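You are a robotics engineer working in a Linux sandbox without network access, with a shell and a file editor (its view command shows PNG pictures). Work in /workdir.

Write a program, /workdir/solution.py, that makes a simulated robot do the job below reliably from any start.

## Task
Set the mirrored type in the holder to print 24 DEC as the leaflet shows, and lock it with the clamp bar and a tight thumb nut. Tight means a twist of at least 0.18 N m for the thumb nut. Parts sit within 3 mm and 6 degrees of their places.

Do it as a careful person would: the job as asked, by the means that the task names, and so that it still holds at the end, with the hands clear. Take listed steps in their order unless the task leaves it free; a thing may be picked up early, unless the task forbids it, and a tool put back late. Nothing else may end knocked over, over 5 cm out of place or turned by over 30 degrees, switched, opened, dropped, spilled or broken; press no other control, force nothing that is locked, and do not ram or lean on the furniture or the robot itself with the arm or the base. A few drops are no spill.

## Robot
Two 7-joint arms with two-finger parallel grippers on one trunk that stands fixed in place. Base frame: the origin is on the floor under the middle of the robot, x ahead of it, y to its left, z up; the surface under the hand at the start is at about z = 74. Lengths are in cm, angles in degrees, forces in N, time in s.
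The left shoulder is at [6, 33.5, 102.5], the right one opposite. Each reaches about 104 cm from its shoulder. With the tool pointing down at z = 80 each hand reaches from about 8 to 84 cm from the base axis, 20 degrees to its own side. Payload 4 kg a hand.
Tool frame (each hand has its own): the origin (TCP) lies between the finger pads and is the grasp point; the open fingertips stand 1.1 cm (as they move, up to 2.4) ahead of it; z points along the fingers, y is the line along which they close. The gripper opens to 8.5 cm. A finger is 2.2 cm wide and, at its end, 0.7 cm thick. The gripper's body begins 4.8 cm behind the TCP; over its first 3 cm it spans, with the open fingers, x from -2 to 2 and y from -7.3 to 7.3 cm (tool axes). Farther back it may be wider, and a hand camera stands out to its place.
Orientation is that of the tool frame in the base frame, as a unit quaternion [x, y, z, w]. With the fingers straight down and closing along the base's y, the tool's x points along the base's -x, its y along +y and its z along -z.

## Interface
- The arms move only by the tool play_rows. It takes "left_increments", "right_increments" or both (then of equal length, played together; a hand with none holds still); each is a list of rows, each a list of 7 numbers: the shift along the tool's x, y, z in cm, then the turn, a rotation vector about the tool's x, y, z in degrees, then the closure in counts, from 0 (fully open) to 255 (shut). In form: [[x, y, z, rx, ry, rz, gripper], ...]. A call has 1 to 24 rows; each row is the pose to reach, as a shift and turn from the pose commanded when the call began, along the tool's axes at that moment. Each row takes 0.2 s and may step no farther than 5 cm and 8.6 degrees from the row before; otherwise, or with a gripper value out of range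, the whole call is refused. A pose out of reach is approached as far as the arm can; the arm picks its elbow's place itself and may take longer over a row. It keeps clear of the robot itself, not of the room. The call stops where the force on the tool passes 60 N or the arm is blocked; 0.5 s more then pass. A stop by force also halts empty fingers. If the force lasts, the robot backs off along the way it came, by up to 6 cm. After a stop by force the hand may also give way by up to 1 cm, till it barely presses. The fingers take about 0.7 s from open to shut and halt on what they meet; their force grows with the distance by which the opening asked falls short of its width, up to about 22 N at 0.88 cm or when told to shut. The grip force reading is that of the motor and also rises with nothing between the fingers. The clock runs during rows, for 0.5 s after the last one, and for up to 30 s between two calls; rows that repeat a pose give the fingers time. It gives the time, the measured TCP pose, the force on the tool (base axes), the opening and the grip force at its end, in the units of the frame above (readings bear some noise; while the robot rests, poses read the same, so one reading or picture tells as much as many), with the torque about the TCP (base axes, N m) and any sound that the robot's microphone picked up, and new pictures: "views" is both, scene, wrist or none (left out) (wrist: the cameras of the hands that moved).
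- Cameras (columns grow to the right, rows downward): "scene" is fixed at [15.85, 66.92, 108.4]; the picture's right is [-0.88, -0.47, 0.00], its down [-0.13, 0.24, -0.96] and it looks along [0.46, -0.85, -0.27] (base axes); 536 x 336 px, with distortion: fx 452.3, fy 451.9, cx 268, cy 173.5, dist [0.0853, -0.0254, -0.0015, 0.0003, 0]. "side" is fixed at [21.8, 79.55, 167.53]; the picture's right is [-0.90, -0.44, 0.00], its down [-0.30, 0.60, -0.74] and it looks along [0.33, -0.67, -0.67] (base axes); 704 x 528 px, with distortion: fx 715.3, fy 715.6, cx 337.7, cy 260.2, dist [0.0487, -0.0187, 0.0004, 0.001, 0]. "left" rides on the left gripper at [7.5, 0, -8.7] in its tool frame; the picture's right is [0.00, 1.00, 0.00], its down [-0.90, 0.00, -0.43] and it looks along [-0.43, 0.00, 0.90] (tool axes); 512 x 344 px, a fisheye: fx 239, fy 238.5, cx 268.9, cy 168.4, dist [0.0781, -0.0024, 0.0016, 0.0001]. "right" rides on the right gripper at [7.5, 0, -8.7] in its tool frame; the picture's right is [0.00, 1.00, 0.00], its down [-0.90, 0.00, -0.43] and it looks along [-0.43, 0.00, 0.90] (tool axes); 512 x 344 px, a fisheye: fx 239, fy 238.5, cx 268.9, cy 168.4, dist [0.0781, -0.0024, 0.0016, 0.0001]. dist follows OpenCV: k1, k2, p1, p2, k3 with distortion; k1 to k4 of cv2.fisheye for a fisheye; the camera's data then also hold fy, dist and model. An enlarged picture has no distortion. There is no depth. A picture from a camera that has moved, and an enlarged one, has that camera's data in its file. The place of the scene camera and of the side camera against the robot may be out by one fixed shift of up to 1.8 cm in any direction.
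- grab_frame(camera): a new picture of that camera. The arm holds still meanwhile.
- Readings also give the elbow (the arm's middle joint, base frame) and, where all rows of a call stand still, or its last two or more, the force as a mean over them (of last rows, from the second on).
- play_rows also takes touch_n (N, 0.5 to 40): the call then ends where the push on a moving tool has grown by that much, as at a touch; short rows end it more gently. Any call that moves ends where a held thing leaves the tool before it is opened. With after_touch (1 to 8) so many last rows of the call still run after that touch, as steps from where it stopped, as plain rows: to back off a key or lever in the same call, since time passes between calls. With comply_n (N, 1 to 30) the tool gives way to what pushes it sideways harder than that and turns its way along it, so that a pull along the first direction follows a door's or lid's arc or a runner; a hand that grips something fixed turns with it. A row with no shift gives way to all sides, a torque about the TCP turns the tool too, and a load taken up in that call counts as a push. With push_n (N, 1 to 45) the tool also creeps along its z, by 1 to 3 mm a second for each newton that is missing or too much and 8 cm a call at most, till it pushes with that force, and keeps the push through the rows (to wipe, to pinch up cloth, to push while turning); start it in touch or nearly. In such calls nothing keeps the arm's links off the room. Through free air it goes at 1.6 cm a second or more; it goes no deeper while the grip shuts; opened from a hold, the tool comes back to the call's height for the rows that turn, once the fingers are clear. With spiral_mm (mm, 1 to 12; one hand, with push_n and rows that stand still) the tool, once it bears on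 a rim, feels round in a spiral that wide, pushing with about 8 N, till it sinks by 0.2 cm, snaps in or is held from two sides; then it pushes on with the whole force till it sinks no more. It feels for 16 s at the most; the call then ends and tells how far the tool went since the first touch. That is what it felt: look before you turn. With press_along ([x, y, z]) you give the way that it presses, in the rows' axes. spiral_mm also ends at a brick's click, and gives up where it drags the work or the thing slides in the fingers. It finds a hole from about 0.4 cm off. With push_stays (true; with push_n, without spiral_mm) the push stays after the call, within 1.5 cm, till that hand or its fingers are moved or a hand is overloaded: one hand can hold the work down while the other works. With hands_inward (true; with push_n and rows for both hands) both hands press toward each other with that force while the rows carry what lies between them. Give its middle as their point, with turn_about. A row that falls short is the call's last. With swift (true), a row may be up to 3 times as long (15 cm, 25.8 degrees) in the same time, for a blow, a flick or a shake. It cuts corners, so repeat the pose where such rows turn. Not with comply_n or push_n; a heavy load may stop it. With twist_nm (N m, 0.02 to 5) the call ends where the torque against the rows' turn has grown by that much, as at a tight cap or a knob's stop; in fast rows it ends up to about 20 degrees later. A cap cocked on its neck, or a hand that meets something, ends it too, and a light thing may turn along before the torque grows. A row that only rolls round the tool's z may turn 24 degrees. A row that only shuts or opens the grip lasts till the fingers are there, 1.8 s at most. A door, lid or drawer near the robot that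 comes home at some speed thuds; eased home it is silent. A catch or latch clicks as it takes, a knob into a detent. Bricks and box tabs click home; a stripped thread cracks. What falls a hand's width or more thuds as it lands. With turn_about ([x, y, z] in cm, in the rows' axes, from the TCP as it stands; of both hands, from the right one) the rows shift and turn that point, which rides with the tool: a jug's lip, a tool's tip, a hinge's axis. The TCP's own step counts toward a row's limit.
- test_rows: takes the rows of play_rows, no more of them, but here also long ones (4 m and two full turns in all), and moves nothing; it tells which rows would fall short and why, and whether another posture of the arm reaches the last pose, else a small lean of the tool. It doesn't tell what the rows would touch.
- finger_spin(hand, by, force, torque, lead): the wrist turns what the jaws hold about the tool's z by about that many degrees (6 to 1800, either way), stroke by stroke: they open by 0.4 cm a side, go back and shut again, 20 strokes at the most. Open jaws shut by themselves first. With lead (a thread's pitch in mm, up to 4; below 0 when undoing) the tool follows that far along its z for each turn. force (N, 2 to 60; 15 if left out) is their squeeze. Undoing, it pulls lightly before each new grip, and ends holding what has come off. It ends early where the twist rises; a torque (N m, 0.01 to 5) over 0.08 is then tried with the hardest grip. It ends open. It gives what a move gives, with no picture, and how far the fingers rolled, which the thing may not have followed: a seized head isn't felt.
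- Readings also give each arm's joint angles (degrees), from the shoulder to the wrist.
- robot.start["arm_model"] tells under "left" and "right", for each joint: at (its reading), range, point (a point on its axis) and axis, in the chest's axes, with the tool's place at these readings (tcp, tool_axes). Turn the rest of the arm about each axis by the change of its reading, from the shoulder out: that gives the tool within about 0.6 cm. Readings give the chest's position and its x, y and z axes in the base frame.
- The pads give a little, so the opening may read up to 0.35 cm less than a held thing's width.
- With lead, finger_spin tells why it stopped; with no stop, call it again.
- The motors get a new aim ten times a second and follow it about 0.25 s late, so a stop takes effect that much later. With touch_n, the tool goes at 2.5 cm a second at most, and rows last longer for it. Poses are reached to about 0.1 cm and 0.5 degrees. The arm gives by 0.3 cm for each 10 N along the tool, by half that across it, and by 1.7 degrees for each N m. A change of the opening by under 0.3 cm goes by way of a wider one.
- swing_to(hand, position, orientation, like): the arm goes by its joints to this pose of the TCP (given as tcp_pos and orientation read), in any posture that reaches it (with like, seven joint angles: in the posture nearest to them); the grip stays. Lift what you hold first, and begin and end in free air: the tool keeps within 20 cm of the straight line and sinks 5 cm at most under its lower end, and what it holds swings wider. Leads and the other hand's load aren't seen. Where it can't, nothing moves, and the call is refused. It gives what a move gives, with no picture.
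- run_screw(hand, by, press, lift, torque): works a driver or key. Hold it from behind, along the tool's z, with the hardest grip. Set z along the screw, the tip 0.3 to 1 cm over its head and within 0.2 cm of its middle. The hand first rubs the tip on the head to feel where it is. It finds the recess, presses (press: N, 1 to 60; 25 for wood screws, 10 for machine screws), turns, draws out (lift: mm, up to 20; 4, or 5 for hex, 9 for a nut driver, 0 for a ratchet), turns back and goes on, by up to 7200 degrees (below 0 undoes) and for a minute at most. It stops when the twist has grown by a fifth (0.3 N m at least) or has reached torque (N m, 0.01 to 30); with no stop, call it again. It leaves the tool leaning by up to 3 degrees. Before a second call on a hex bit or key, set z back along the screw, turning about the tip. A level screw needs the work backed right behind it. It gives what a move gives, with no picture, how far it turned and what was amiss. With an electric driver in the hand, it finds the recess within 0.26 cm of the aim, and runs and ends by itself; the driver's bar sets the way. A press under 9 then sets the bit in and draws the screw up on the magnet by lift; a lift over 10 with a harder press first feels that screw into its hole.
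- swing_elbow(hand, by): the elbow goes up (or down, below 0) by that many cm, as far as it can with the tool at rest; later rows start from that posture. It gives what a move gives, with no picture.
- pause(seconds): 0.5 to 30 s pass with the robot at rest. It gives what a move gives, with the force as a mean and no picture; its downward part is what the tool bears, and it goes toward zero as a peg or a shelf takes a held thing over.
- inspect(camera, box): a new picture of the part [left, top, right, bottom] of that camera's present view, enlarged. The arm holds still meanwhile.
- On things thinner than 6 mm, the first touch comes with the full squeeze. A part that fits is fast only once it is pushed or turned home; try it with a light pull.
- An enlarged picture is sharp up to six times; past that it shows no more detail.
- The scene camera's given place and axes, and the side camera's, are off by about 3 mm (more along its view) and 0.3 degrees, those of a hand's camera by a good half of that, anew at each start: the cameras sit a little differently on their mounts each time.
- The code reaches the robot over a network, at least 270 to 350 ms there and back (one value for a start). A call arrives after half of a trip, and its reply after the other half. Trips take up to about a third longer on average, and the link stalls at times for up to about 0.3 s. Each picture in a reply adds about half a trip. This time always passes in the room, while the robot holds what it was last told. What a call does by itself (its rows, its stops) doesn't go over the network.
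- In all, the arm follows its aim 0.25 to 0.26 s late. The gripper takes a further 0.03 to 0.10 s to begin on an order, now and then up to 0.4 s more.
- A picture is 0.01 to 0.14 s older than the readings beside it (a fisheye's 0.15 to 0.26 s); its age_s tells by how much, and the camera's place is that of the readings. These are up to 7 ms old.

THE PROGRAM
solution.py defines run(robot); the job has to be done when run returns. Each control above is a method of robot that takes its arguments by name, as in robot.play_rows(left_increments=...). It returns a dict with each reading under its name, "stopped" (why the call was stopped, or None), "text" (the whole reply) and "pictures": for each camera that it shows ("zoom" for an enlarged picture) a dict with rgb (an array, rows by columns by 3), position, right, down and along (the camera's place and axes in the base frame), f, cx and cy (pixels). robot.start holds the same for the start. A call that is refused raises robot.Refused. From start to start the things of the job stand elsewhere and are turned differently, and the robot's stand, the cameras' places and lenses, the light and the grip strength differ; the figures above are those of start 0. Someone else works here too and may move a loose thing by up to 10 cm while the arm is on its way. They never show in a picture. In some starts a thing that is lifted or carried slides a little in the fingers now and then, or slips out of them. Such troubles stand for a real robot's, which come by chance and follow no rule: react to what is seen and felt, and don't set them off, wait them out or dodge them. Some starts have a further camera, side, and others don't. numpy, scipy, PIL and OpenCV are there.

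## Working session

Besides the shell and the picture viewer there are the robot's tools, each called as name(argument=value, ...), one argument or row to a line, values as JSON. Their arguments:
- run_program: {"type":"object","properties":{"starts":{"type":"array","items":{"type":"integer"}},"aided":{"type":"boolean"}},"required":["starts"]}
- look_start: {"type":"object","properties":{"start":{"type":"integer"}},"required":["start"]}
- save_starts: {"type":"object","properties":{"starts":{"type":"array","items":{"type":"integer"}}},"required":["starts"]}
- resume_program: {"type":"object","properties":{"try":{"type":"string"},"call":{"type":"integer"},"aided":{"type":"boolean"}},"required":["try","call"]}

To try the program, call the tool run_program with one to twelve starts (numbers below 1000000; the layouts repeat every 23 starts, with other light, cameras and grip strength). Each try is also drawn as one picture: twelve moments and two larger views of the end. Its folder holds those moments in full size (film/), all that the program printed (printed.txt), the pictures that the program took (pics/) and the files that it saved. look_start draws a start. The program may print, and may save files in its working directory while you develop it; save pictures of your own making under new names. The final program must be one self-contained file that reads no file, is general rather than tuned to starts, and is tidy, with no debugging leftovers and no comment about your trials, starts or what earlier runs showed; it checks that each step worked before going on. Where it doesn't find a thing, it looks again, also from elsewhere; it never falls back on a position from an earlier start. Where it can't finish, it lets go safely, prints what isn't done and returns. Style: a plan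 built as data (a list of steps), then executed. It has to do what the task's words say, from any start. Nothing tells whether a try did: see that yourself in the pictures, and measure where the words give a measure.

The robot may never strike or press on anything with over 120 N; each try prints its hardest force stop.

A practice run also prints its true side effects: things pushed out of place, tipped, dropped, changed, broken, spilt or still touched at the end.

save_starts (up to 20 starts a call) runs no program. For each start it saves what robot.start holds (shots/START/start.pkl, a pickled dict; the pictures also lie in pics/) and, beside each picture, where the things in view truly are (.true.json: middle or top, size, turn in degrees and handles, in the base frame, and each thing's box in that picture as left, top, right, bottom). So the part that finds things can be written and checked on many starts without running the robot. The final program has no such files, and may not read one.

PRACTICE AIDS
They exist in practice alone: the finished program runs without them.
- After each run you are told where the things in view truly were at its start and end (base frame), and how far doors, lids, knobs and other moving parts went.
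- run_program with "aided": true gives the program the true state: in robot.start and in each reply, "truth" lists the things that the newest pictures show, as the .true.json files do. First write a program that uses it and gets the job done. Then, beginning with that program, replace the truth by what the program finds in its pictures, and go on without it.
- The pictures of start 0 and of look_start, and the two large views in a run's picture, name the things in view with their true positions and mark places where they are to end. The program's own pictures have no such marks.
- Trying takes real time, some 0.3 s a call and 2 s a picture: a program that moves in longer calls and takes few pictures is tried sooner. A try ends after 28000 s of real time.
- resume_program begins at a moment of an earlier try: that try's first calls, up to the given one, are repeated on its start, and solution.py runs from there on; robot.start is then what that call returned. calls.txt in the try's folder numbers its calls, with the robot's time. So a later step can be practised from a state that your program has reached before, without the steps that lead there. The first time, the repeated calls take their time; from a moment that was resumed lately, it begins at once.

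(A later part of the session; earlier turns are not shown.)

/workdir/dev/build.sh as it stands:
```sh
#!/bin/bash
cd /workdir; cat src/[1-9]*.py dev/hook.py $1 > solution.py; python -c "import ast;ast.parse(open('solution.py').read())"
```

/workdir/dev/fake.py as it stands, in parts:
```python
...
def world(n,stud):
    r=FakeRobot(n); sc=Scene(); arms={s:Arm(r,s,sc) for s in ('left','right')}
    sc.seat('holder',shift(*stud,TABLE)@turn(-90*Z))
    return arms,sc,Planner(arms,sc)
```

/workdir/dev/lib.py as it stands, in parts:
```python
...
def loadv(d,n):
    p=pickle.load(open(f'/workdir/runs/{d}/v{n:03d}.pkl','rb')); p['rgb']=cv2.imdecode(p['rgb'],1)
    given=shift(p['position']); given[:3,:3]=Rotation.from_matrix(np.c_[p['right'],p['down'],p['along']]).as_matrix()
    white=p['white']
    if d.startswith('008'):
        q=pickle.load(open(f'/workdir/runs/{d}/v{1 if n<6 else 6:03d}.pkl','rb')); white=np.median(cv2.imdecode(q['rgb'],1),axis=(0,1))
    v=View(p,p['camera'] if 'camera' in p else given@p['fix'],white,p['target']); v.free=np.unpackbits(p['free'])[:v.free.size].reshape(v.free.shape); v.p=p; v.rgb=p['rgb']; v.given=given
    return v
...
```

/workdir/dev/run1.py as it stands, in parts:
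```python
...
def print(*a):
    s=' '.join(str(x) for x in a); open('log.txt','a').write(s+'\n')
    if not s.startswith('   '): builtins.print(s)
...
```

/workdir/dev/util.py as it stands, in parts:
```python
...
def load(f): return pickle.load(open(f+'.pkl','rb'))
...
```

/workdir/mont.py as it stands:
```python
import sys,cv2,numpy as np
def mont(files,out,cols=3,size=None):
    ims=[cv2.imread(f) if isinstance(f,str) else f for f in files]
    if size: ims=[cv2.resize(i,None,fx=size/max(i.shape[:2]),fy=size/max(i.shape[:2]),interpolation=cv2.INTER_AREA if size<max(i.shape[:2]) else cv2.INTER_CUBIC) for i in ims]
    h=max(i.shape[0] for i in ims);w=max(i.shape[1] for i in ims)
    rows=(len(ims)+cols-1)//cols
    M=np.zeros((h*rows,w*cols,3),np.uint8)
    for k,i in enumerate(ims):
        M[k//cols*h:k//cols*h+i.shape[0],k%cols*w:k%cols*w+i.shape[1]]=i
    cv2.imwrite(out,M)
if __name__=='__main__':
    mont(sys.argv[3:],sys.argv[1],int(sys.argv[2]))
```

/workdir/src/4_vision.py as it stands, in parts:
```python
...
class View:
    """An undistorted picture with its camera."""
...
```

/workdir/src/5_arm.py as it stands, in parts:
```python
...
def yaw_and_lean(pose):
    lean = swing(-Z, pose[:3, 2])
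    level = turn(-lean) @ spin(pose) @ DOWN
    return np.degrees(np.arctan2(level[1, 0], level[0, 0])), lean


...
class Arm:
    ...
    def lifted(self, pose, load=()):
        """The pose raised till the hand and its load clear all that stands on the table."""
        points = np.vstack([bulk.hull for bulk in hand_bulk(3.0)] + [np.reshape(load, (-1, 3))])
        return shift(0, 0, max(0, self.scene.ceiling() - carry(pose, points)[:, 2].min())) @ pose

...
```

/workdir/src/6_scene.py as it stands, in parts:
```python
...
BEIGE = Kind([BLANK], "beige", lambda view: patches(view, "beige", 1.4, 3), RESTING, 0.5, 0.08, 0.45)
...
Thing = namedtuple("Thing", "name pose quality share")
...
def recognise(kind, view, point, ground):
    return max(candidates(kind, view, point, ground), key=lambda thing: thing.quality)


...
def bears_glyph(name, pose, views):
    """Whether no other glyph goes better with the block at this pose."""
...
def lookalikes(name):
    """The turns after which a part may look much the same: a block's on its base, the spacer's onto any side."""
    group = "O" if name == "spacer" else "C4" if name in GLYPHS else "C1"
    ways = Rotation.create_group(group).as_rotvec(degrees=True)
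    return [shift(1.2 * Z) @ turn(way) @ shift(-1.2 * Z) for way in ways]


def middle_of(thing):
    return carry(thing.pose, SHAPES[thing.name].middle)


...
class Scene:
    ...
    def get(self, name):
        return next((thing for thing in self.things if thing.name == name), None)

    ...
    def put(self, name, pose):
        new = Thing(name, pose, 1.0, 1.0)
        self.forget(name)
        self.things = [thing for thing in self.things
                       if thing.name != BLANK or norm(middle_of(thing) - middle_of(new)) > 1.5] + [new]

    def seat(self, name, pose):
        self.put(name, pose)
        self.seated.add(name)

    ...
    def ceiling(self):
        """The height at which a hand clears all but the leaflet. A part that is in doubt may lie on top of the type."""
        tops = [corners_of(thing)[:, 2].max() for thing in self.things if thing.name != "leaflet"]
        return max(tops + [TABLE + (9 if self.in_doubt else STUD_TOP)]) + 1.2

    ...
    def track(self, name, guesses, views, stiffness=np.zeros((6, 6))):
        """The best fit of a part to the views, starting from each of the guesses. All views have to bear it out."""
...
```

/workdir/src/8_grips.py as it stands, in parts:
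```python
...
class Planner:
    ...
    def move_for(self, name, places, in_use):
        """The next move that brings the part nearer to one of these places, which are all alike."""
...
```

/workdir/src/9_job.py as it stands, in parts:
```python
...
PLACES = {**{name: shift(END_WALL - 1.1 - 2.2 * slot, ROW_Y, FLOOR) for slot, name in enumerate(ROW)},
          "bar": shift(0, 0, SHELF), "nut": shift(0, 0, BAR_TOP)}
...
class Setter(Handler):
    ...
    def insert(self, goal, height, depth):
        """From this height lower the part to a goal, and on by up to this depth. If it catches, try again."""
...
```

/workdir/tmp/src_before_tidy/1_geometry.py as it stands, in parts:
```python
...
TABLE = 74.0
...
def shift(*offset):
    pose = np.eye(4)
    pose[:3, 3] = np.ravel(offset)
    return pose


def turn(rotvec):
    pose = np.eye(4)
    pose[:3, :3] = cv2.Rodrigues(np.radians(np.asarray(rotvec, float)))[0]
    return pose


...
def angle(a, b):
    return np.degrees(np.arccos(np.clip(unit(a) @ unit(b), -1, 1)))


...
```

```bash
cd /workdir && cp solution.py tmp/final_v1.py && ls runs/033_start18/pics | wc -l && ls runs/033_start18/pics | grep png | head -120 | tr '\n' ' '; cat dev/sheet.py; cat dev/hook.py dev/run1.py dev/run8.py
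```

```text
556
000_left.png 000_right.png 000_scene.png 000_side.png 006_zoom.png 009_zoom.png 011_zoom.png 014_zoom.png 016_zoom.png 019_zoom.png 021_zoom.png 024_zoom.png 026_zoom.png 029_zoom.png 030_zoom.png 031_zoom.png 032_zoom.png 033_zoom.png 034_zoom.png 035_zoom.png 038_zoom.png 039_zoom.png 042_zoom.png 045_zoom.png 050_zoom.png 053_zoom.png 055_zoom.png 058_zoom.png 060_zoom.png 063_zoom.png 065_zoom.png 068_zoom.png 069_zoom.png 070_zoom.png 071_zoom.png 072_zoom.png 073_zoom.png 074_zoom.png 076_zoom.png 078_zoom.png 079_zoom.png 080_zoom.png 083_zoom.png 084_zoom.png 087_zoom.png 088_zoom.png 090_zoom.png 101_zoom.png 104_zoom.png 119_zoom.png 122_zoom.png 124_zoom.png 127_zoom.png 128_zoom.png 130_zoom.png 133_zoom.png 134_zoom.png 136_zoom.png 138_zoom.png 139_zoom.png 142_zoom.png 144_zoom.png 145_zoom.png 148_zoom.png 150_zoom.png 151_zoom.png 153_zoom.png 156_zoom.png 157_zoom.png 159_zoom.png 161_zoom.png 162_zoom.png 165_zoom.png 167_zoom.png 168_zoom.png 170_zoom.png 173_zoom.png 174_zoom.png 176_zoom.png 178_zoom.png 179_zoom.png 181_zoom.png 188_zoom.png 189_zoom.png 191_zoom.png 193_zoom.png 196_zoom.png 198_zoom.png 199_zoom.png 201_zoom.png 203_zoom.png 204_zoom.png 207_zoom.png 209_zoom.png 210_zoom.png 212_zoom.png 214_zoom.png 215_zoom.png 218_zoom.png 221_zoom.png 222_zoom.png 224_zoom.png 226_zoom.png 227_zoom.png 230_zoom.png 232_zoom.png 233_zoom.png 235_zoom.png 237_zoom.png 238_zoom.png 241_zoom.png 244_zoom.png 245_zoom.png 247_zoom.png 249_zoom.png 250_zoom.png 253_zoom.png 255_zoom.png 256_zoom.png 258_zoom.png import sys,glob,pickle,cv2,numpy as np
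sys.path.insert(0,'/workdir')
from mont import mont
d=sys.argv[1]; nums=sys.argv[2].split(',') if len(sys.argv)>2 and sys.argv[2]!='all' else None
fs=sorted(glob.glob(d+'/v*.pkl'))
if nums: fs=[d+'/v%03d.pkl'%int(n) for n in nums]
ims=[]
for f in fs:
    p=pickle.load(open(f,'rb')); im=cv2.imdecode(p['rgb'],1)[:,:,::-1].copy()
    cv2.putText(im,f[-7:-4]+p['side'][0],(4,16),0,0.6,(0,255,0),2); ims.append(im)
mont(ims,'tmp/a.png',int(sys.argv[3]) if len(sys.argv)>3 else 5,int(sys.argv[4]) if len(sys.argv)>4 else 380)


# ---- development hooks
import pickle as _pk, time as _time
_n = [0]
_picture = Arm.picture
def _saving(self, target, radius):
    real = self.robot
    class Tap:
        def inspect(s, **k):
            s.r = real.inspect(**k); return s.r
    self.robot = tap = Tap()
    try: view = _picture(self, target, radius)
    finally: self.robot = real
    p = dict(tap.r['pictures']['zoom']); _n[0] += 1
    p.update(camera=view.camera, side=self.side, pose=self.pose, width=self.width, white=self.white, fix=self.camera_fix, target=target, radius=radius, free=np.packbits(view.free), rgb=cv2.imencode('.png', p['rgb'])[1])
    _pk.dump(p, open('v%03d.pkl' % _n[0], 'wb')); view.number = _n[0]
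    return view
Arm.picture = _saving
import builtins, traceback
def print(*a):
    s=' '.join(str(x) for x in a); open('log.txt','a').write(s+'\n')
    if not s.startswith('   '): builtins.print(s)
np.set_printoptions(suppress=True,linewidth=200)
_run=run
def run(robot):
    _run(robot)
    print('cpu',round(_time.process_time()))
_unwind=Arm.unwind
def _u(self):
    a=self.joints; _unwind(self); print('unwind',self.side,a,self.joints)
Arm.unwind=_u
```

View /workdir/runs/033_start18/film.png

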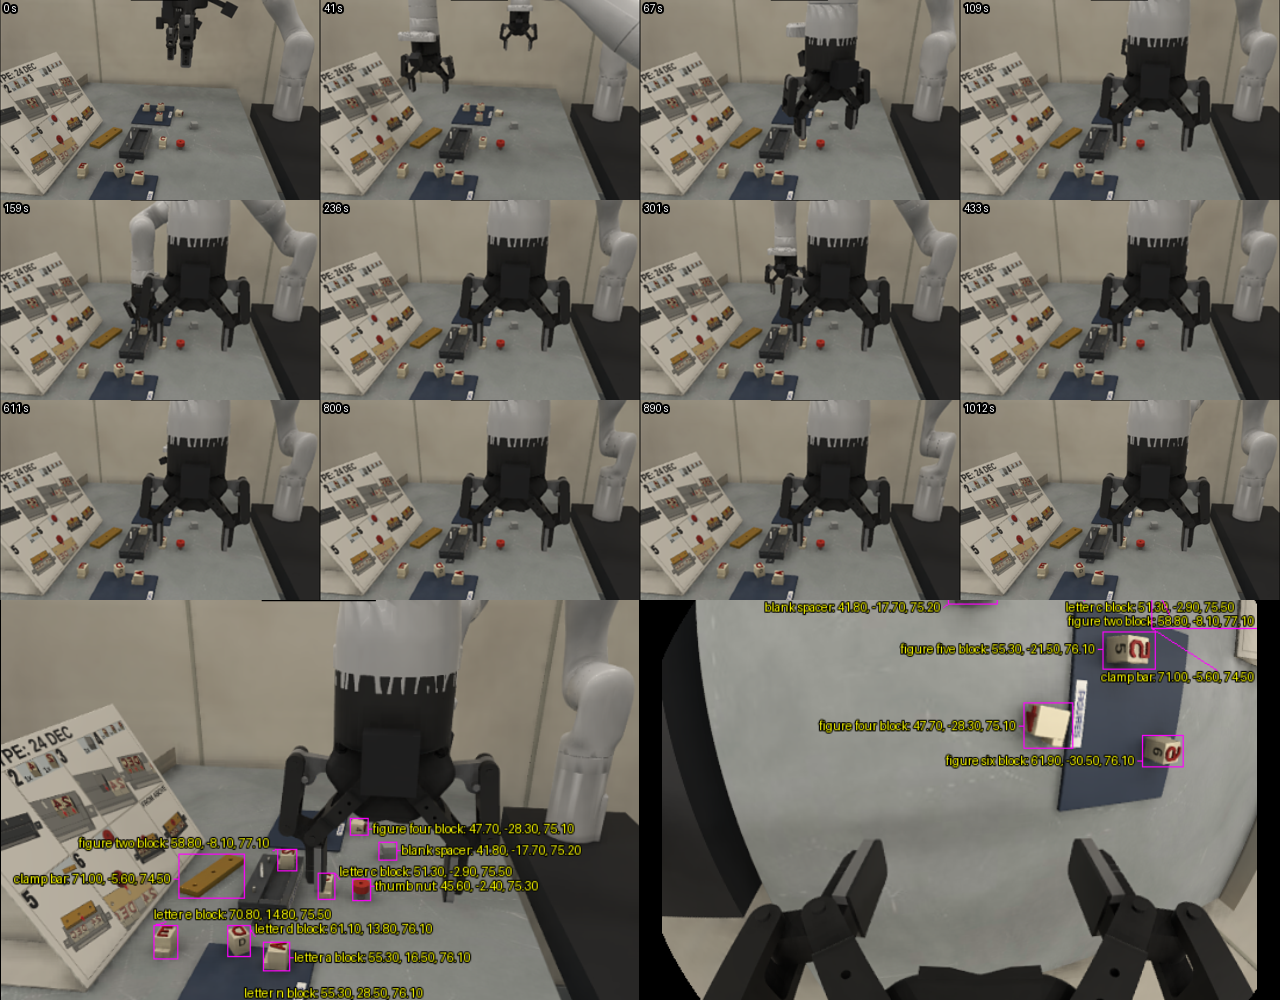

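```bash
cd /workdir && echo 'MOST_ALIKE=1' > dev/run9.py && dev/build.sh "dev/run1.py dev/run8.py dev/run9.py" && echo ok
```

```text
ok
```

run_program(
  starts=[18,20,21],
)

```text
start 18: the program ran to its end; ended at 909 s after 393 calls; force stops 0; side effects: none; picture: runs/034_start18/film.png
truly, at the start (base frame, cm): letter c block middle [51.3, -2.9, 75.5], turned -2.0 degrees; letter d block middle [61.1, 13.8, 76.1], turned -142.0 degrees; letter e block middle [70.8, 14.8, 75.5], turned 1.0 degrees; figure two block middle [56.0, -31.3, 76.1], turned -60.0 degrees; blank spacer middle [41.8, -17.7, 75.2], turned -76.0 degrees; figure four block middle [47.7, -28.3, 75.1], turned 41.0 degrees; clamp bar middle [71.0, -5.6, 74.5], turned 72.0 degrees; thumb nut middle [45.6, -2.4, 75.3], turned -119.0 degrees; figure five block middle [55.3, -21.5, 76.1], turned -87.0 degrees; figure six block middle [61.9, -30.5, 76.1], turned -85.0 degrees; letter a block middle [55.3, 16.5, 76.1], turned -88.0 degrees; letter n block middle [55.3, 28.5, 76.1], turned -87.0 degrees
truly, at the end (base frame, cm): letter c block middle [58.8, 3.0, 77.1], turned -90.0 degrees; letter d block middle [58.8, -1.5, 77.1], turned -90.0 degrees; letter e block middle [58.8, 0.7, 77.1], turned -90.0 degrees; figure two block middle [58.8, -8.1, 77.1], turned -90.0 degrees; blank spacer middle [58.8, -3.7, 76.8], turned -90.0 degrees; figure four block middle [58.8, -5.9, 77.1], turned -90.0 degrees; clamp bar middle [61.7, -2.5, 77.1], turned 90.0 degrees; thumb nut middle [61.7, -2.5, 79.0], turned 123.0 degrees; letter n block middle [55.3, 28.5, 76.1], turned -87.0 degrees; figure five block middle [55.3, -21.5, 76.1], turned -87.0 degrees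; figure six block middle [61.9, -30.5, 76.1], turned -85.0 degrees; letter a block middle [55.3, 16.5, 76.1], turned -88.0 degrees
Done: the type is set and locked.
cpu 73

start 20: the program ran to its end; ended at 794 s after 325 calls; force stops 0; side effects: none; picture: runs/034_start20/film.png
truly, at the start (base frame, cm): letter c block middle [43.1, 7.5, 75.5], turned 15.0 degrees; letter d block middle [51.2, 21.4, 76.1], turned -1.0 degrees; letter e block middle [77.9, 20.6, 75.5], turned 33.0 degrees; figure two block middle [50.3, -42.6, 75.5], turned -160.0 degrees; blank spacer middle [46.8, -33.2, 75.2], turned -66.0 degrees; figure four block middle [49.3, -6.1, 75.5], turned 170.0 degrees; clamp bar middle [70.4, -22.8, 74.5], turned 102.0 degrees; thumb nut middle [49.9, -0.7, 75.3], turned 62.0 degrees; figure six block middle [61.9, -30.5, 76.1], turned -85.0 degrees; figure five block middle [55.3, -21.5, 76.1], turned -87.0 degrees; letter a block middle [55.3, 16.5, 76.1], turned -88.0 degrees; letter n block middle [55.3, 28.5, 76.1], turned -87.0 degrees
truly, at the end (base frame, cm): letter c block middle [58.8, 2.9, 77.1], turned -90.0 degrees; letter d block middle [58.8, -1.5, 77.1], turned -90.0 degrees; letter e block middle [58.8, 0.7, 77.1], turned -90.0 degrees; figure two block middle [58.8, -8.1, 77.1], turned -90.0 degrees; blank spacer middle [58.8, -3.7, 76.8], turned -90.0 degrees; figure four block middle [58.8, -5.9, 77.1], turned -90.0 degrees; clamp bar middle [61.7, -2.5, 77.1], turned -90.0 degrees; thumb nut middle [61.7, -2.5, 79.0], turned 146.0 degrees; letter n block middle [55.3, 28.5, 76.1], turned -87.0 degrees; figure five block middle [55.3, -21.5, 76.1], turned -87.0 degrees; figure six block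 middle [61.9, -30.5, 76.1], turned -85.0 degrees; letter a block middle [55.3, 16.5, 76.1], turned -88.0 degrees
Done: the type is set and locked.
cpu 55

start 21: the program ran to its end; ended at 823 s after 352 calls; force stops 0; side effects: none; picture: runs/034_start21/film.png
truly, at the start (base frame, cm): letter c block middle [72.3, 41.6, 75.5], turned -148.0 degrees; letter d block middle [71.4, 33.2, 75.5], turned 113.0 degrees; letter e block middle [79.0, 30.3, 75.5], turned 163.0 degrees; figure two block middle [51.9, -34.7, 75.5], turned -138.0 degrees; blank spacer middle [36.0, -23.7, 75.2], turned 167.0 degrees; figure four block middle [54.1, -0.3, 75.5], turned 79.0 degrees; clamp bar middle [43.3, 11.2, 74.5], turned 155.0 degrees; thumb nut middle [47.8, 20.7, 75.3], turned 158.0 degrees; letter n block middle [55.3, 38.5, 76.1], turned -87.0 degrees; figure five block middle [55.3, -11.5, 76.1], turned -87.0 degrees; letter a block middle [55.3, 26.5, 76.1], turned -88.0 degrees; figure six block middle [61.9, -20.5, 76.1], turned -85.0 degrees; leaflet middle [82.7, 3.2, 87.3], turned -106.0 degrees
truly, at the end (base frame, cm): letter c block middle [58.8, 13.1, 77.1], turned -90.0 degrees; letter d block middle [58.8, 8.6, 77.1], turned -90.0 degrees; letter e block middle [58.8, 10.8, 77.1], turned -90.0 degrees; figure two block middle [58.8, 1.9, 77.1], turned -90.0 degrees; blank spacer middle [58.8, 6.4, 76.8], turned -90.0 degrees; figure four block middle [58.8, 4.1, 77.1], turned -90.0 degrees; clamp bar middle [61.7, 7.5, 77.1], turned -90.0 degrees; thumb nut middle [61.7, 7.5, 79.0], turned 2.0 degrees; letter n block middle [55.3, 38.5, 76.1], turned -87.0 degrees; letter a block middle [55.3, 26.5, 76.1], turned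 -88.0 degrees; figure six block middle [61.9, -20.5, 76.1], turned -85.0 degrees; figure five block middle [55.3, -11.5, 76.1], turned -87.0 degrees
Done: the type is set and locked.
cpu 61
```

```bash
cd /workdir && cp tmp/final_v1.py solution.py; grep -v -e settle -e feed -e firm/ -e 'in hand' -e shut runs/034_start18/log.txt | cut -c1-200 | head -60; cat runs/033_start18/pics/127_zoom.json; cat mont.py; sed -n 120,185p runs/033_start18/calls.txt | tr '\n' ';'
```

```text
   seen 2 leaflet [83.8  2.8 87.7] [ 49. -49. -80.] 0.8 0.98
   seen 3 leaflet [84.   2.9 87.4] [ 49. -49. -80.] 0.87 0.97
   seen 4 holder [60.  -4.5 76.4] 0.64 0.95
   holder [61.67 -2.47 74.  ] [ -0.  -0. -90.] fix [ 0.09 -0.01 -0.05] [ 0.16 -0.03  0.05] 0.78
   seen 10 mat [58.  22.5 74.2] 0.86 0.53
   seen 11 A [55.1 16.6 75.5] 0.76 1.0
   seen 12 E [70.9 14.9 75.5] 0.85 1.0
   seen 13 D [61.  13.8 75.5] 0.75 1.0
   seen 14 nut [45.8 -2.4 75.4] 0.74 1.0
   seen 15 C [51.4 -2.8 75.5] 0.85 1.0
   seen 16 bar [71.  -5.6 74.5] 0.78 1.0
   seen 17 mat [58.1 22.6 74.1] 0.84 0.94
   seen 18 N [55.4 28.5 76.1] 0.85 1.0
   holder [61.67 -2.45 74.  ] [  0.    -0.   -89.81] fix [-0.13 -0.12  0.07] [ 0.23 -0.01  0.05] 0.82
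   seen 27 mat [ 56.1 -25.5  74.3] 0.8 0.28
   seen 28 mat [ 58.  -27.6  74.2] 0.81 1.0
   seen 29 2 [ 56.  -31.3  76.1] 0.86 1.0
   seen 30 6 [ 61.9 -30.5  76.1] 0.87 1.0
   seen 31 5 [ 55.3 -21.5  76.1] 0.85 1.0
   seen 32 spacer [ 58.  -13.6  75.1] 0.33 1.0
   seen 33 spacer [ 62.6 -13.5  75.5] 0.33 1.0
   seen 35 unread block [ 47.8 -28.3  75.1] 0.84 1.0
   seen 36 spacer [ 41.7 -17.6  75.1] 0.7 1.0
   seen 37 spacer [ 57.2 -14.1  75.5] 0.33 1.0
   seen 39 spacer [ 56.8 -12.   75.3] 0.51 1.0
   measure 2 40 [ 55.99 -31.27  76.06] moved [-0.05  0.04 -0.06] [-0. -0. -0.] q 0.9 1.0
   glyph 2 [(1.75, '2'), (0.9, 'C'), (0.88, 'D')]
   pick 2 right final tool [0.   0.   3.69] lean 0 cost 0 open 4.4 yaw 120 [ 50.  41.  41. -63.] 0.5
   seat 2 45 [-0.06 -0.04 -0.02] [ 0.   0.3 -0. ] miss 0.06 q 0.94 0.84
   glyph 2 [(1.89, '2'), (0.94, 'C'), (0.9, 'D')]
   seen 47 unread block [ 47.8 -28.3  75.1] 0.81 1.0
   measure 4 48 [ 47.75 -28.31  75.03] moved [ 0.01 -0.06 -0.08] [ 0. -2.  0.] q 0.83 1.0
   glyph 4 [(1.76, 'N'), (1.76, 'A'), (1.76, '4')]
   measure 4 51 [ 47.73 -28.32  75.08] moved [-0.03 -0.01  0.05] [ 0. -0.  1.] q 0.83 1.0
   glyph 4 [(1.76, 'A'), (1.75, '4'), (1.73, 'D')]
   pick 4 right stage tool [-2.29  0.    2.35] lean 90 cost 8 open 4.4 yaw 171 [ 43.  32.  32. -17.] 0.5
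   measure 4 55 [47.13  6.1  75.07] moved [ 0.06 -0.    0.01] [ 0.  0. -0.] q 0.82 1.0
   glyph 4 [(1.52, '4'), (1.06, 'A'), (0.99, '2')]
   pick 4 right stage tool [-1.97  0.    3.52] lean 58 cost 18 open 4.4 yaw -70 [67. 84. 64. 45.] 0.5
   measure 4 59 [47.04  6.08 75.43] moved [ 0.05  0.04 -0.09] [-0.  0.  0.] q 0.92 1.0
   glyph 4 [(1.72, '4'), (0.72, 'A'), (0.61, '6')]
   pick 4 right final tool [-0.25  0.    3.69] lean 0 cost 2 open 4.4 yaw -39 [58. 51. 51. 98.] 0.5
   seat 4 64 [-0.01 -0.04 -0.  ] [0.1 0.1 0.1] miss 0.05 q 0.97 0.53
   glyph 4 [(1.94, '4'), (0.73, 'A'), (0.59, '6')]
   measure spacer 66 [ 41.83 -17.71  75.14] moved [ 0.09 -0.11  0.05] [-0. 93.  0.] q 0.76 1.0
   measure spacer 69 [ 41.84 -17.71  75.  ] moved [ 0.01  0.   -0.14] [-0.  2. -0.] q 0.82 1.0
   pick spacer right final tool [-0.25  0.    3.69] lean 0 cost 2 open 4.4 yaw -76 [39. 27. 27. 80.] 0.5
   seat spacer 74 [-0.01  0.01  0.01] [0.1 0.2 0. ] miss 0.02 q 0.88 1.0
   measure D 76 [61.08 13.81 76.08] moved [ 0.08 -0.03  0.56] [-1. -1.  1.] q 0.9 1.0
   glyph D [(1.86, 'D'), (1.12, 'C'), (1.07, '6')]
   pick D left final tool [-0.25  0.    3.69] lean 0 cost 2 open 4.4 yaw 38 [  59.   53.   53. -123.] 0.5
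   seat D 81 [-0.07 -0.03 -0.02] [-0.1  0.  -0.1] miss 0.08 q 0.87 0.64
   glyph D [(1.77, 'D'), (1.04, 'C'), (0.98, '6')]
   measure E 83 [70.81 14.84 75.51] moved [-0.04 -0.01 -0.  ] [-0.  0.  0.] q 0.92 1.0
   glyph E [(1.85, 'E'), (1.16, 'C'), (1.07, '6')]
   pick E left final tool [-0.25  0.    3.69] lean 0 cost 2 open 4.4 yaw -179 [68. 68. 68. 18.] 0.5
   seat E 88 [-0.04  0.06 -0.03] [ 0.3  0.1 -0.1] miss 0.06 q 0.94 0.54
   glyph E [(1.9, 'E'), (1.07, 'C'), (1.0, '6')]
   measure C 90 [51.32 -2.83 75.5 ] moved [-0.12 -0.01  0.01] [-0. -0.  0.] q 0.89 1.0
   glyph C [(1.79, 'C'), (1.05, '6'), (0.96, 'D')]
{"position": [47.68, -28.27, 95.22], "right": [-0.1601, -0.9871, -0.0005], "down": [-0.8904, 0.1442, 0.4317], "along": [-0.426, 0.0695, -0.902], "f": 1100.3, "cx": 252.7, "cy": 814.5, "age_s": 0.186}import sys,cv2,numpy as np
def mont(files,out,cols=3,size=None):
    ims=[cv2.imread(f) if isinstance(f,str) else f for f in files]
    if size: ims=[cv2.resize(i,None,fx=size/max(i.shape[:2]),fy=size/max(i.shape[:2]),interpolation=cv2.INTER_AREA if size<max(i.shape[:2]) else cv2.INTER_CUBIC) for i in ims]
    h=max(i.shape[0] for i in ims);w=max(i.shape[1] for i in ims)
    rows=(len(ims)+cols-1)//cols
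    M=np.zeros((h*rows,w*cols,3),np.uint8)
    for k,i in enumerate(ims):
        M[k//cols*h:k//cols*h+i.shape[0],k%cols*w:k%cols*w+i.shape[1]]=i
    cv2.imwrite(out,M)
if __name__=='__main__':
    mont(sys.argv[3:],sys.argv[1],int(sys.argv[2]))
120 217.5 s play_rows;121 217.9 s inspect;122 220.4 s play_rows;123 220.8 s inspect;124 221.4 s inspect;125 227.0 s play_rows;126 227.3 s inspect;127 235.6 s play_rows;128 235.9 s inspect;129 236.5 s inspect;130 238.4 s play_rows;131 238.8 s inspect;132 247.3 s play_rows;133 247.7 s inspect;134 248.2 s inspect;135 250.3 s play_rows;136 250.7 s inspect;137 253.7 s play_rows;138 254.0 s inspect;139 254.6 s inspect;140 260.3 s play_rows;141 260.6 s inspect;142 269.0 s play_rows;143 269.3 s inspect;144 269.9 s inspect;145 271.7 s play_rows;146 272.0 s inspect;147 274.6 s play_rows;148 274.9 s inspect;149 275.5 s inspect;150 281.1 s play_rows;151 281.4 s inspect;152 283.6 s play_rows;153 284.9 s play_rows;154 285.9 s play_rows;155 287.1 s play_rows;156 289.3 s play_rows;157 289.7 s inspect;158 290.3 s inspect;159 293.7 s play_rows;160 294.1 s inspect;161 298.2 s play_rows;162 298.6 s inspect;163 300.7 s play_rows;164 301.1 s inspect;165 308.7 s play_rows;166 309.1 s inspect;167 309.6 s inspect;168 311.5 s play_rows;169 311.8 s inspect;170 314.4 s play_rows;171 314.7 s inspect;172 315.3 s inspect;173 321.2 s play_rows;174 321.5 s inspect;175 330.0 s play_rows;176 330.3 s inspect;177 330.9 s inspect;178 332.8 s play_rows;179 333.1 s inspect;180 335.7 s play_rows;181 336.1 s inspect;182 336.7 s inspect;183 342.4 s play_rows;184 342.8 s inspect;185 351.3 s play_rows;
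```

```bash
cd /workdir && cat > dev/psheet.py <<'EOF'
import sys,glob,cv2,numpy as np
sys.path.insert(0,'/workdir')
from mont import mont
d=sys.argv[1]; lo,hi=map(int,sys.argv[2].split('-'))
ims=[]
for f in sorted(glob.glob(d+'/pics/*_zoom.png')):
    n=int(f.split('/')[-1].split('_')[0])
    if lo<=n<=hi:
        im=cv2.imread(f)[:,:,::-1].copy(); cv2.putText(im,str(n),(4,40),0,1.4,(0,255,0),3); ims.append(im)
mont(ims,'tmp/a.png',int(sys.argv[3]) if len(sys.argv)>3 else 5,int(sys.argv[4]) if len(sys.argv)>4 else 300)
EOF
python dev/psheet.py runs/033_start18 127-162 5 300
```

```text
(no output)
```

View /workdir/tmp/a.png

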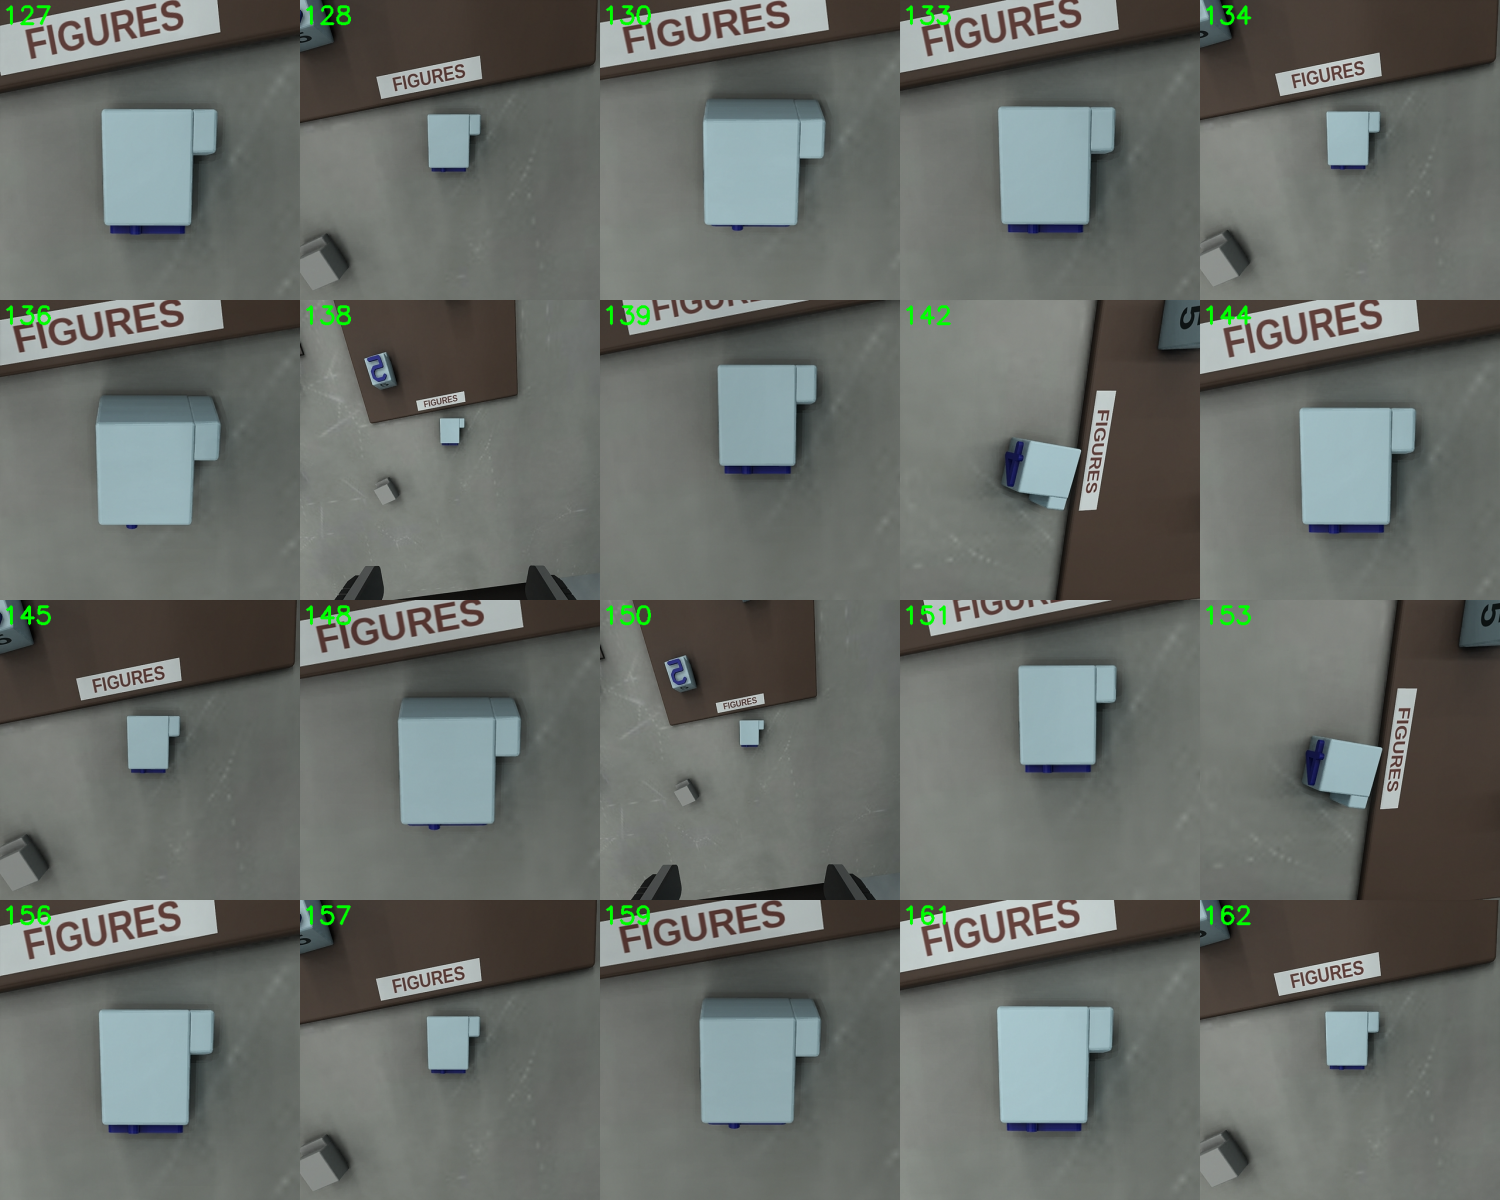

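```bash
cd /workdir && sed -i 's/im=cv2.imread(f)\[:,:,::-1\].copy()/im=cv2.imread(f)/' dev/psheet.py && cat dev/fake.py dev/lib.py | head -120; cat dev/t27.py
```

```text
from lib import *
np.set_printoptions(suppress=True,linewidth=200,precision=2)
class FakeRobot:
    def __init__(s,n): s.start=pickle.load(open(f'/workdir/shots/{n}/start.pkl','rb'))
def world(n,stud):
    r=FakeRobot(n); sc=Scene(); arms={s:Arm(r,s,sc) for s in ('left','right')}
    sc.seat('holder',shift(*stud,TABLE)@turn(-90*Z))
    return arms,sc,Planner(arms,sc)
import sys,glob,pickle,json,time,cv2,numpy as np
sys.path.insert(0,'/workdir')
from mont import mont
exec(''.join(open(f).read() for f in sorted(glob.glob('/workdir/src/[1-9]*.py'))))
NAMES={'letter %s block'%c:c.upper() for c in 'acden'}
NAMES.update({'figure two block':'2','figure four block':'4','figure five block':'5','figure six block':'6','blank spacer':'spacer','clamp bar':'bar','thumb nut':'nut'})
def truth(s):
    T={}
    for f in glob.glob(f'/workdir/shots/{s}/pics/*.true.json'):
        for o in json.load(open(f))['things']: T[NAMES.get(o['name'],o['name'])]=o
    return T
def true_pose(n,o):
    c={'spacer':(0,.3,1.2),'bar':(0,0,.54),'nut':(0,0,1.35)}.get(n,(0,.3,1.5))
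    return shift(o['centre'])@turn(o['yaw']*Z)@shift(-np.array(c))
def loadv(d,n):
    p=pickle.load(open(f'/workdir/runs/{d}/v{n:03d}.pkl','rb')); p['rgb']=cv2.imdecode(p['rgb'],1)
    given=shift(p['position']); given[:3,:3]=Rotation.from_matrix(np.c_[p['right'],p['down'],p['along']]).as_matrix()
    white=p['white']
    if d.startswith('008'):
        q=pickle.load(open(f'/workdir/runs/{d}/v{1 if n<6 else 6:03d}.pkl','rb')); white=np.median(cv2.imdecode(q['rgb'],1),axis=(0,1))
    v=View(p,p['camera'] if 'camera' in p else given@p['fix'],white,p['target']); v.free=np.unpackbits(p['free'])[:v.free.size].reshape(v.free.shape); v.p=p; v.rgb=p['rgb']; v.given=given
    return v
def draw(im,v,shape,pose,col=(0,255,0),k=1,label=None):
    pts=carry(pose,shape.edges_from(carry(inv(pose),v.camera[:3,3]))[0]); px=(v.project(pts)+.5)*k-.5
    for x,y in px:
        if abs(x)<5000 and abs(y)<5000: cv2.circle(im,(int(x*16),int(y*16)),int(16*(1 if k>1 else .6)),col,-1,cv2.LINE_AA,4)
    if label and len(px) and abs(px).max()<5000: cv2.putText(im,label,(int(px[:,0].max()),int(px[:,1].min())),0,.5,col,1,cv2.LINE_AA)
def bgr(v,k=1): return cv2.resize(v.rgb[:,:,::-1],None,fx=k,fy=k,interpolation=cv2.INTER_CUBIC).copy()
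from fake import *
import collections
def chain(arms,sc,pl,name,places,side='right'):
    log=[]; out='loop'
    for r in range(6):
        try: m=pl.move_for(name,places,side)
        except Mishap as e: out='none%d'%r; break
        side=m.side; tool=sc.get(name).pose@m.symmetry@m.grip.tool
        log.append(('drag' if not m.opening else 'rough' if m.grip.slack!=0.45 else 'g',side[0],round(angle(tool[:3,2],-Z)),round(angle(m.grip.tool[:3,2],-Z)),round(m.grip.cost)))
        if m.final: out='ok%d'%r; break
        goal=m.goal
        if m.opening:
            # let it settle on the nearest face
            b=BULKS[name]; faces={'bar':[Z,-Z,Y,-Y],'nut':[Z,-Z]}.get(name,[Z,-Z,X,-X,Y,heading(270,108)])
            up=goal[2,:3]
            if name=='nut': faces=faces+[unit(up*[1,1,0])]
            f=max(faces,key=lambda f:f@up)
            R=turn(swing(goal[:3,:3]@f,Z))@spin(goal); mid=carry(goal,b.middle)
            goal=shift(mid*[1,1,0]-carry(R,b.middle)*[1,1,0]+(TABLE+.01-carry(R,b.hull)[:,2].min())*Z)@R
            if name=='bar' and goal[2,2]<-.5: goal=goal@shift(0,0,1.08)@turn(180*X)
        sc.put(name,goal)
    return out,log
if __name__=='__main__':
  if sys.argv[1]=='cases':
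    for name,d,ns,seated,stud in (('2','023_start23',(77,78),(),(61.7,2.47)),('spacer','023_start33',(61,63,64),('2','4'),(61.66,2.47)),('spacer','023_start26',(66,68),('2','4'),(66.7,2.5))):
        arms,sc,pl=world(0,stud); H=sc.get('holder').pose
        for n in seated: sc.seat(n,H@PLACES[n])
        views=[loadv(d,n) for n in ns]
        g=[p for v in views[:1] for pt in (sc.strays(v,name) if '26' not in d else [v.target]) for p in hunt(name,v,pt)]
        f=sc.track(name,g,views); f=sc.track(name,[f.pose@a for a in lookalikes(name)],views); sc.put(name,f.pose)
        t0=time.time(); print(name,middle_of(f),f.pose[2,:3],f.quality,chain(arms,sc,pl,name,[H@PLACES[name]]),time.time()-t0)
  else:
    rng=np.random.default_rng(int(sys.argv[2])); which=sys.argv[1].split(',')
    STUDS=[(61.7,2.5),(61.7,12.5),(66.7,7.5),(66.7,-2.5),(71.7,-7.5),(71.7,7.5)]
    res=collections.Counter()
    for it in range(int(sys.argv[3])):
        stud=STUDS[rng.integers(len(STUDS))]; name=which[it%len(which)]
        arms,sc,pl=world(0,stud); H=sc.get('holder').pose
        order=[*ROW,'bar','nut']
        for n in order[:order.index(name)]: sc.seat(n,H@PLACES[n])
        sx,sy=stud
        for dy in (-25,25): sc.things.append(Thing('mat',shift(sx-3.7,sy+dy,TABLE)@turn(-90*Z),1,1))
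        for n,dx,dy in (('N',-6.4,31),('A',-6.4,19),('5',-6.4,-19),('6',0.2,-28)): sc.put(n,shift(sx+dx,sy+dy,TABLE+.6)@turn(-87*Z))
        sc.put('leaflet',shift(sx+20,sy-2,TABLE)@turn(-90*Z)@turn(63*X))
        rests={'bar':[0*Z,0*Z,90*X],'nut':[0*Z,90*Y,66*Y,180*X]}.get(name,[0*Z,*LYING,180*X])
        if len(sys.argv)>4: rests=[0*Z]
        k=rng.integers(len(rests)); rest=rests[k]
        for _ in range(1000):
            p=np.r_[rng.uniform(42,min(sx+12,80)),np.clip(sy+rng.uniform(-32,32),-45,45),0]
            R=turn(rng.uniform(0,360)*Z)@turn(rest); b=BULKS[name]
            g=sc.ground(p); g=TABLE+.6 if g>TABLE+.3 else TABLE
            pose=shift(p-carry(R,b.middle)*[1,1,0]+(g+.02-carry(R,b.hull)[:,2].min())*Z)@R
            if min(gap_between(b,pose,BULKS[t.name],t.pose) for t in sc.things)>0.005: break
        sc.put(name,pose)
        places={'bar':[H@PLACES['bar']@shift(0,0,BAR_DROP)],'nut':[H@shift(0,0,THREAD_TOP)@turn(d*Z) for d in range(0,360,30)]}.get(name,[H@PLACES[name]])
        t0=time.time(); out,log=chain(arms,sc,pl,name,places)
        res[name,tuple(np.array(rest).tolist()),out]+=1
        gap=min(gap_between(b,pose,BULKS[t.name],t.pose) for t in sc.things if t.name not in(name,'mat'))
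        if not out.startswith('ok') or 'drag' in str(log) or 'rough' in str(log): print(it,name,stud,p,rest,'top',pose[:3,2],out,log,'gap %.1f'%gap,'t %.1f'%(time.time()-t0),flush=True)
    for k in sorted(res): print(k,res[k])
```

```bash
cd /workdir/dev && cat >> lib.py <<'EOF'
def loadp(d,n,target):
    """a picture of a run without hooks"""
    import os
    p=json.load(open(f'/workdir/runs/{d}/pics/{n:03d}_zoom.json')); p['rgb']=cv2.imread(f'/workdir/runs/{d}/pics/{n:03d}_zoom.png')[:,:,::-1].copy()
    first=sorted(glob.glob(f'/workdir/runs/{d}/pics/*_zoom.png'))[0]
    white=np.median(cv2.imread(first)[:,:,::-1],axis=(0,1))
    given=shift(p['position']); given[:3,:3]=Rotation.from_matrix(np.c_[p['right'],p['down'],p['along']]).as_matrix()
    v=View(p,given,white,np.array(target,float)); v.rgb=p['rgb']; v.p=p; return v
EOF
cat > t30.py <<'EOF'
from fake import *
d='033_start18'; T=[47.75,-28.3,75.1]
arms,sc,pl=world(0,(61.7,-2.5))
v=loadp(d,139,T); th=recognise(BEIGE,v,np.array(T),TABLE); print(th.name,th.quality,middle_of(th),th.pose[:3,2])
for a,b in ((127,130),(133,136),(144,148),(156,159),(161,165),(167,170),(173,176)):
    try: views=[loadp(d,a,T),loadp(d,b,T)]
    except Exception as e: print(e); continue
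    f=sc.track('4',[th.pose@al for al in lookalikes('4')],views)
    print(a,b,'q',round(f.quality,2),'face angles',[round(angle(f.pose[:3,2],v.eye-middle_of(f))) for v in views], bears_glyph('4',f.pose,views))
EOF
python t30.py
```

```text
unread block 0.8986310414253799 [ 47.57 -28.57  75.11] [-0.99  0.16  0.03]
   glyph 4 [(1.74, 'N'), (1.74, 'A'), (1.71, 'C')]
127 130 q 0.81 face angles [89, 107] True
   glyph 4 [(1.63, 'C'), (1.61, '5'), (1.6, 'E')]
133 136 q 0.73 face angles [89, 113] False
   glyph 4 [(1.71, 'C'), (1.71, '2'), (1.68, '4')]
144 148 q 0.78 face angles [89, 107] True
   glyph 4 [(1.61, 'N'), (1.6, 'A'), (1.6, '2')]
156 159 q 0.8 face angles [90, 107] True
   glyph 4 [(1.61, 'C'), (1.6, 'A'), (1.59, '5')]
161 165 q 0.75 face angles [89, 113] False
   glyph 4 [(1.4, '4'), (1.06, 'A'), (1.06, '2')]
167 170 q 0.72 face angles [89, 60] True
   glyph 4 [(1.69, 'C'), (1.69, '2'), (1.65, 'N')]
173 176 q 0.75 face angles [90, 107] False
```

```bash
cd /workdir/dev && cat > t31.py <<'EOF'
from fake import *
d='034_start18'; T=np.array([47.75,-28.3,75.1])
arms,sc,pl=world(0,(61.67,-2.46)); H=sc.get('holder').pose
sc.seat('2',H@PLACES['2'])
sx,sy=61.7,-2.5
for dy in (-25,25): sc.things.append(Thing('mat',shift(sx-3.7,sy+dy,TABLE)@turn(-90*Z),1,1))
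for n,dx,dy in (('N',-6.4,31),('A',-6.4,19),('5',-6.4,-19),('6',0.2,-28)): sc.put(n,shift(sx+dx,sy+dy,TABLE+.6)@turn(-87*Z))
for n,p in (('spacer',(41.8,-17.7)),('C',(51.3,-2.9)),('nut',(45.6,-2.4))): sc.put(n,shift(*p,TABLE))
v=loadv(d,47); th=recognise(BEIGE,v,T,TABLE); sc.put('4',th.pose); arm=arms['right']; arm.aim=v.p['pose']
def plan():
    m=pl.move_for('4',[H@PLACES['4']],'right'); g=sc.get('4').pose@m.symmetry@m.grip.tool; h=arm.lifted(g@shift(0,0,-3))
    print(m.side,m.final,m.grip.cost,'tool',m.grip.tool[:3,3],'lean',round(angle(m.grip.tool[:3,2],-Z)),'world lean',round(angle(g[:3,2],-Z)),'hover',h[:3,3],round(yaw_and_lean(h)[0]),'goal',m.goal[:3,3],m.goal[:3,2],'ceil',sc.ceiling())
sc.in_doubt=True
plan()
for a,b in ((48,50),(51,53)):
    vs=[loadv(d,a),loadv(d,b)]; f=sc.track('4',[sc.get('4').pose],vs); sc.put('4',f.pose); arm.aim=vs[1].p['pose']; print('actual hover',arm.aim[:3,3]); sc.in_doubt=False; plan()
EOF
python t31.py
```

```text
right False 8 tool [-2.29  0.    2.35] lean 90 world lean 1 hover [ 46.83 -27.84  86.59] 171 goal [47.3  4.5 75.1] [-0.  1.  0.] ceil 84.2
actual hover [ 46.95 -27.67  86.52]
right False 8 tool [-2.29  0.    2.35] lean 90 world lean 1 hover [ 47.03 -27.92  82.36] 171 goal [47.81  4.7  75.1 ] [-0.36  0.93  0.  ] ceil 79.98
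actual hover [ 46.92 -27.89  82.23]
right False 8 tool [-2.29  0.    2.35] lean 90 world lean 1 hover [ 47.05 -27.88  82.37] 171 goal [47.81  4.71 75.1 ] [-0.36  0.93  0.  ] ceil 79.98
```

```bash
cd /workdir && grep -h "seen [0-9]* holder" runs/0{2,3}*/log.txt | awk '{print $(NF-1)}' | sort -n | uniq -c | tr '\n' ';'; echo; grep "holder" runs/034_start2*/log.txt | cut -c1-150; python dev/psheet.py runs/033_start21 0-45 5 300
```

```text
      1 0.36;      1 0.55;      1 0.64;      1 0.65;      1 0.66;      1 0.69;      1 0.76;      1 0.84;      2 0.85;      6 0.86;      6 0.87;      5 0.88;      8 0.89;      3 0.9;      2 0.91;
runs/034_start20/log.txt:   seen 4 holder [59.9 -2.7 76.4] 0.86 1.0
runs/034_start20/log.txt:   holder [61.65 -2.48 74.  ] [ -0.    -0.   -90.13] fix [-0.04  0.17  0.1 ] [-0.02  0.03  0.02] 0.77
runs/034_start20/log.txt:   holder [61.66 -2.49 74.  ] [ -0.    -0.   -90.12] fix [-0.05 -0.13  0.2 ] [0.11 0.2  0.01] 0.66
runs/034_start21/log.txt:   seen 4 holder [60.   7.4 76.5] 0.86 1.0
runs/034_start21/log.txt:   holder [61.67  7.5  74.  ] [ -0.    -0.   -90.09] fix [ 0.09 -0.08  0.17] [ 0.13 -0.02  0.11] 0.71
runs/034_start21/log.txt:   holder [61.67  7.52 74.  ] [  0.    0.  -89.9] fix [-0.07 -0.07 -0.25] [ 0.04  0.09 -0.06] 0.7
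```

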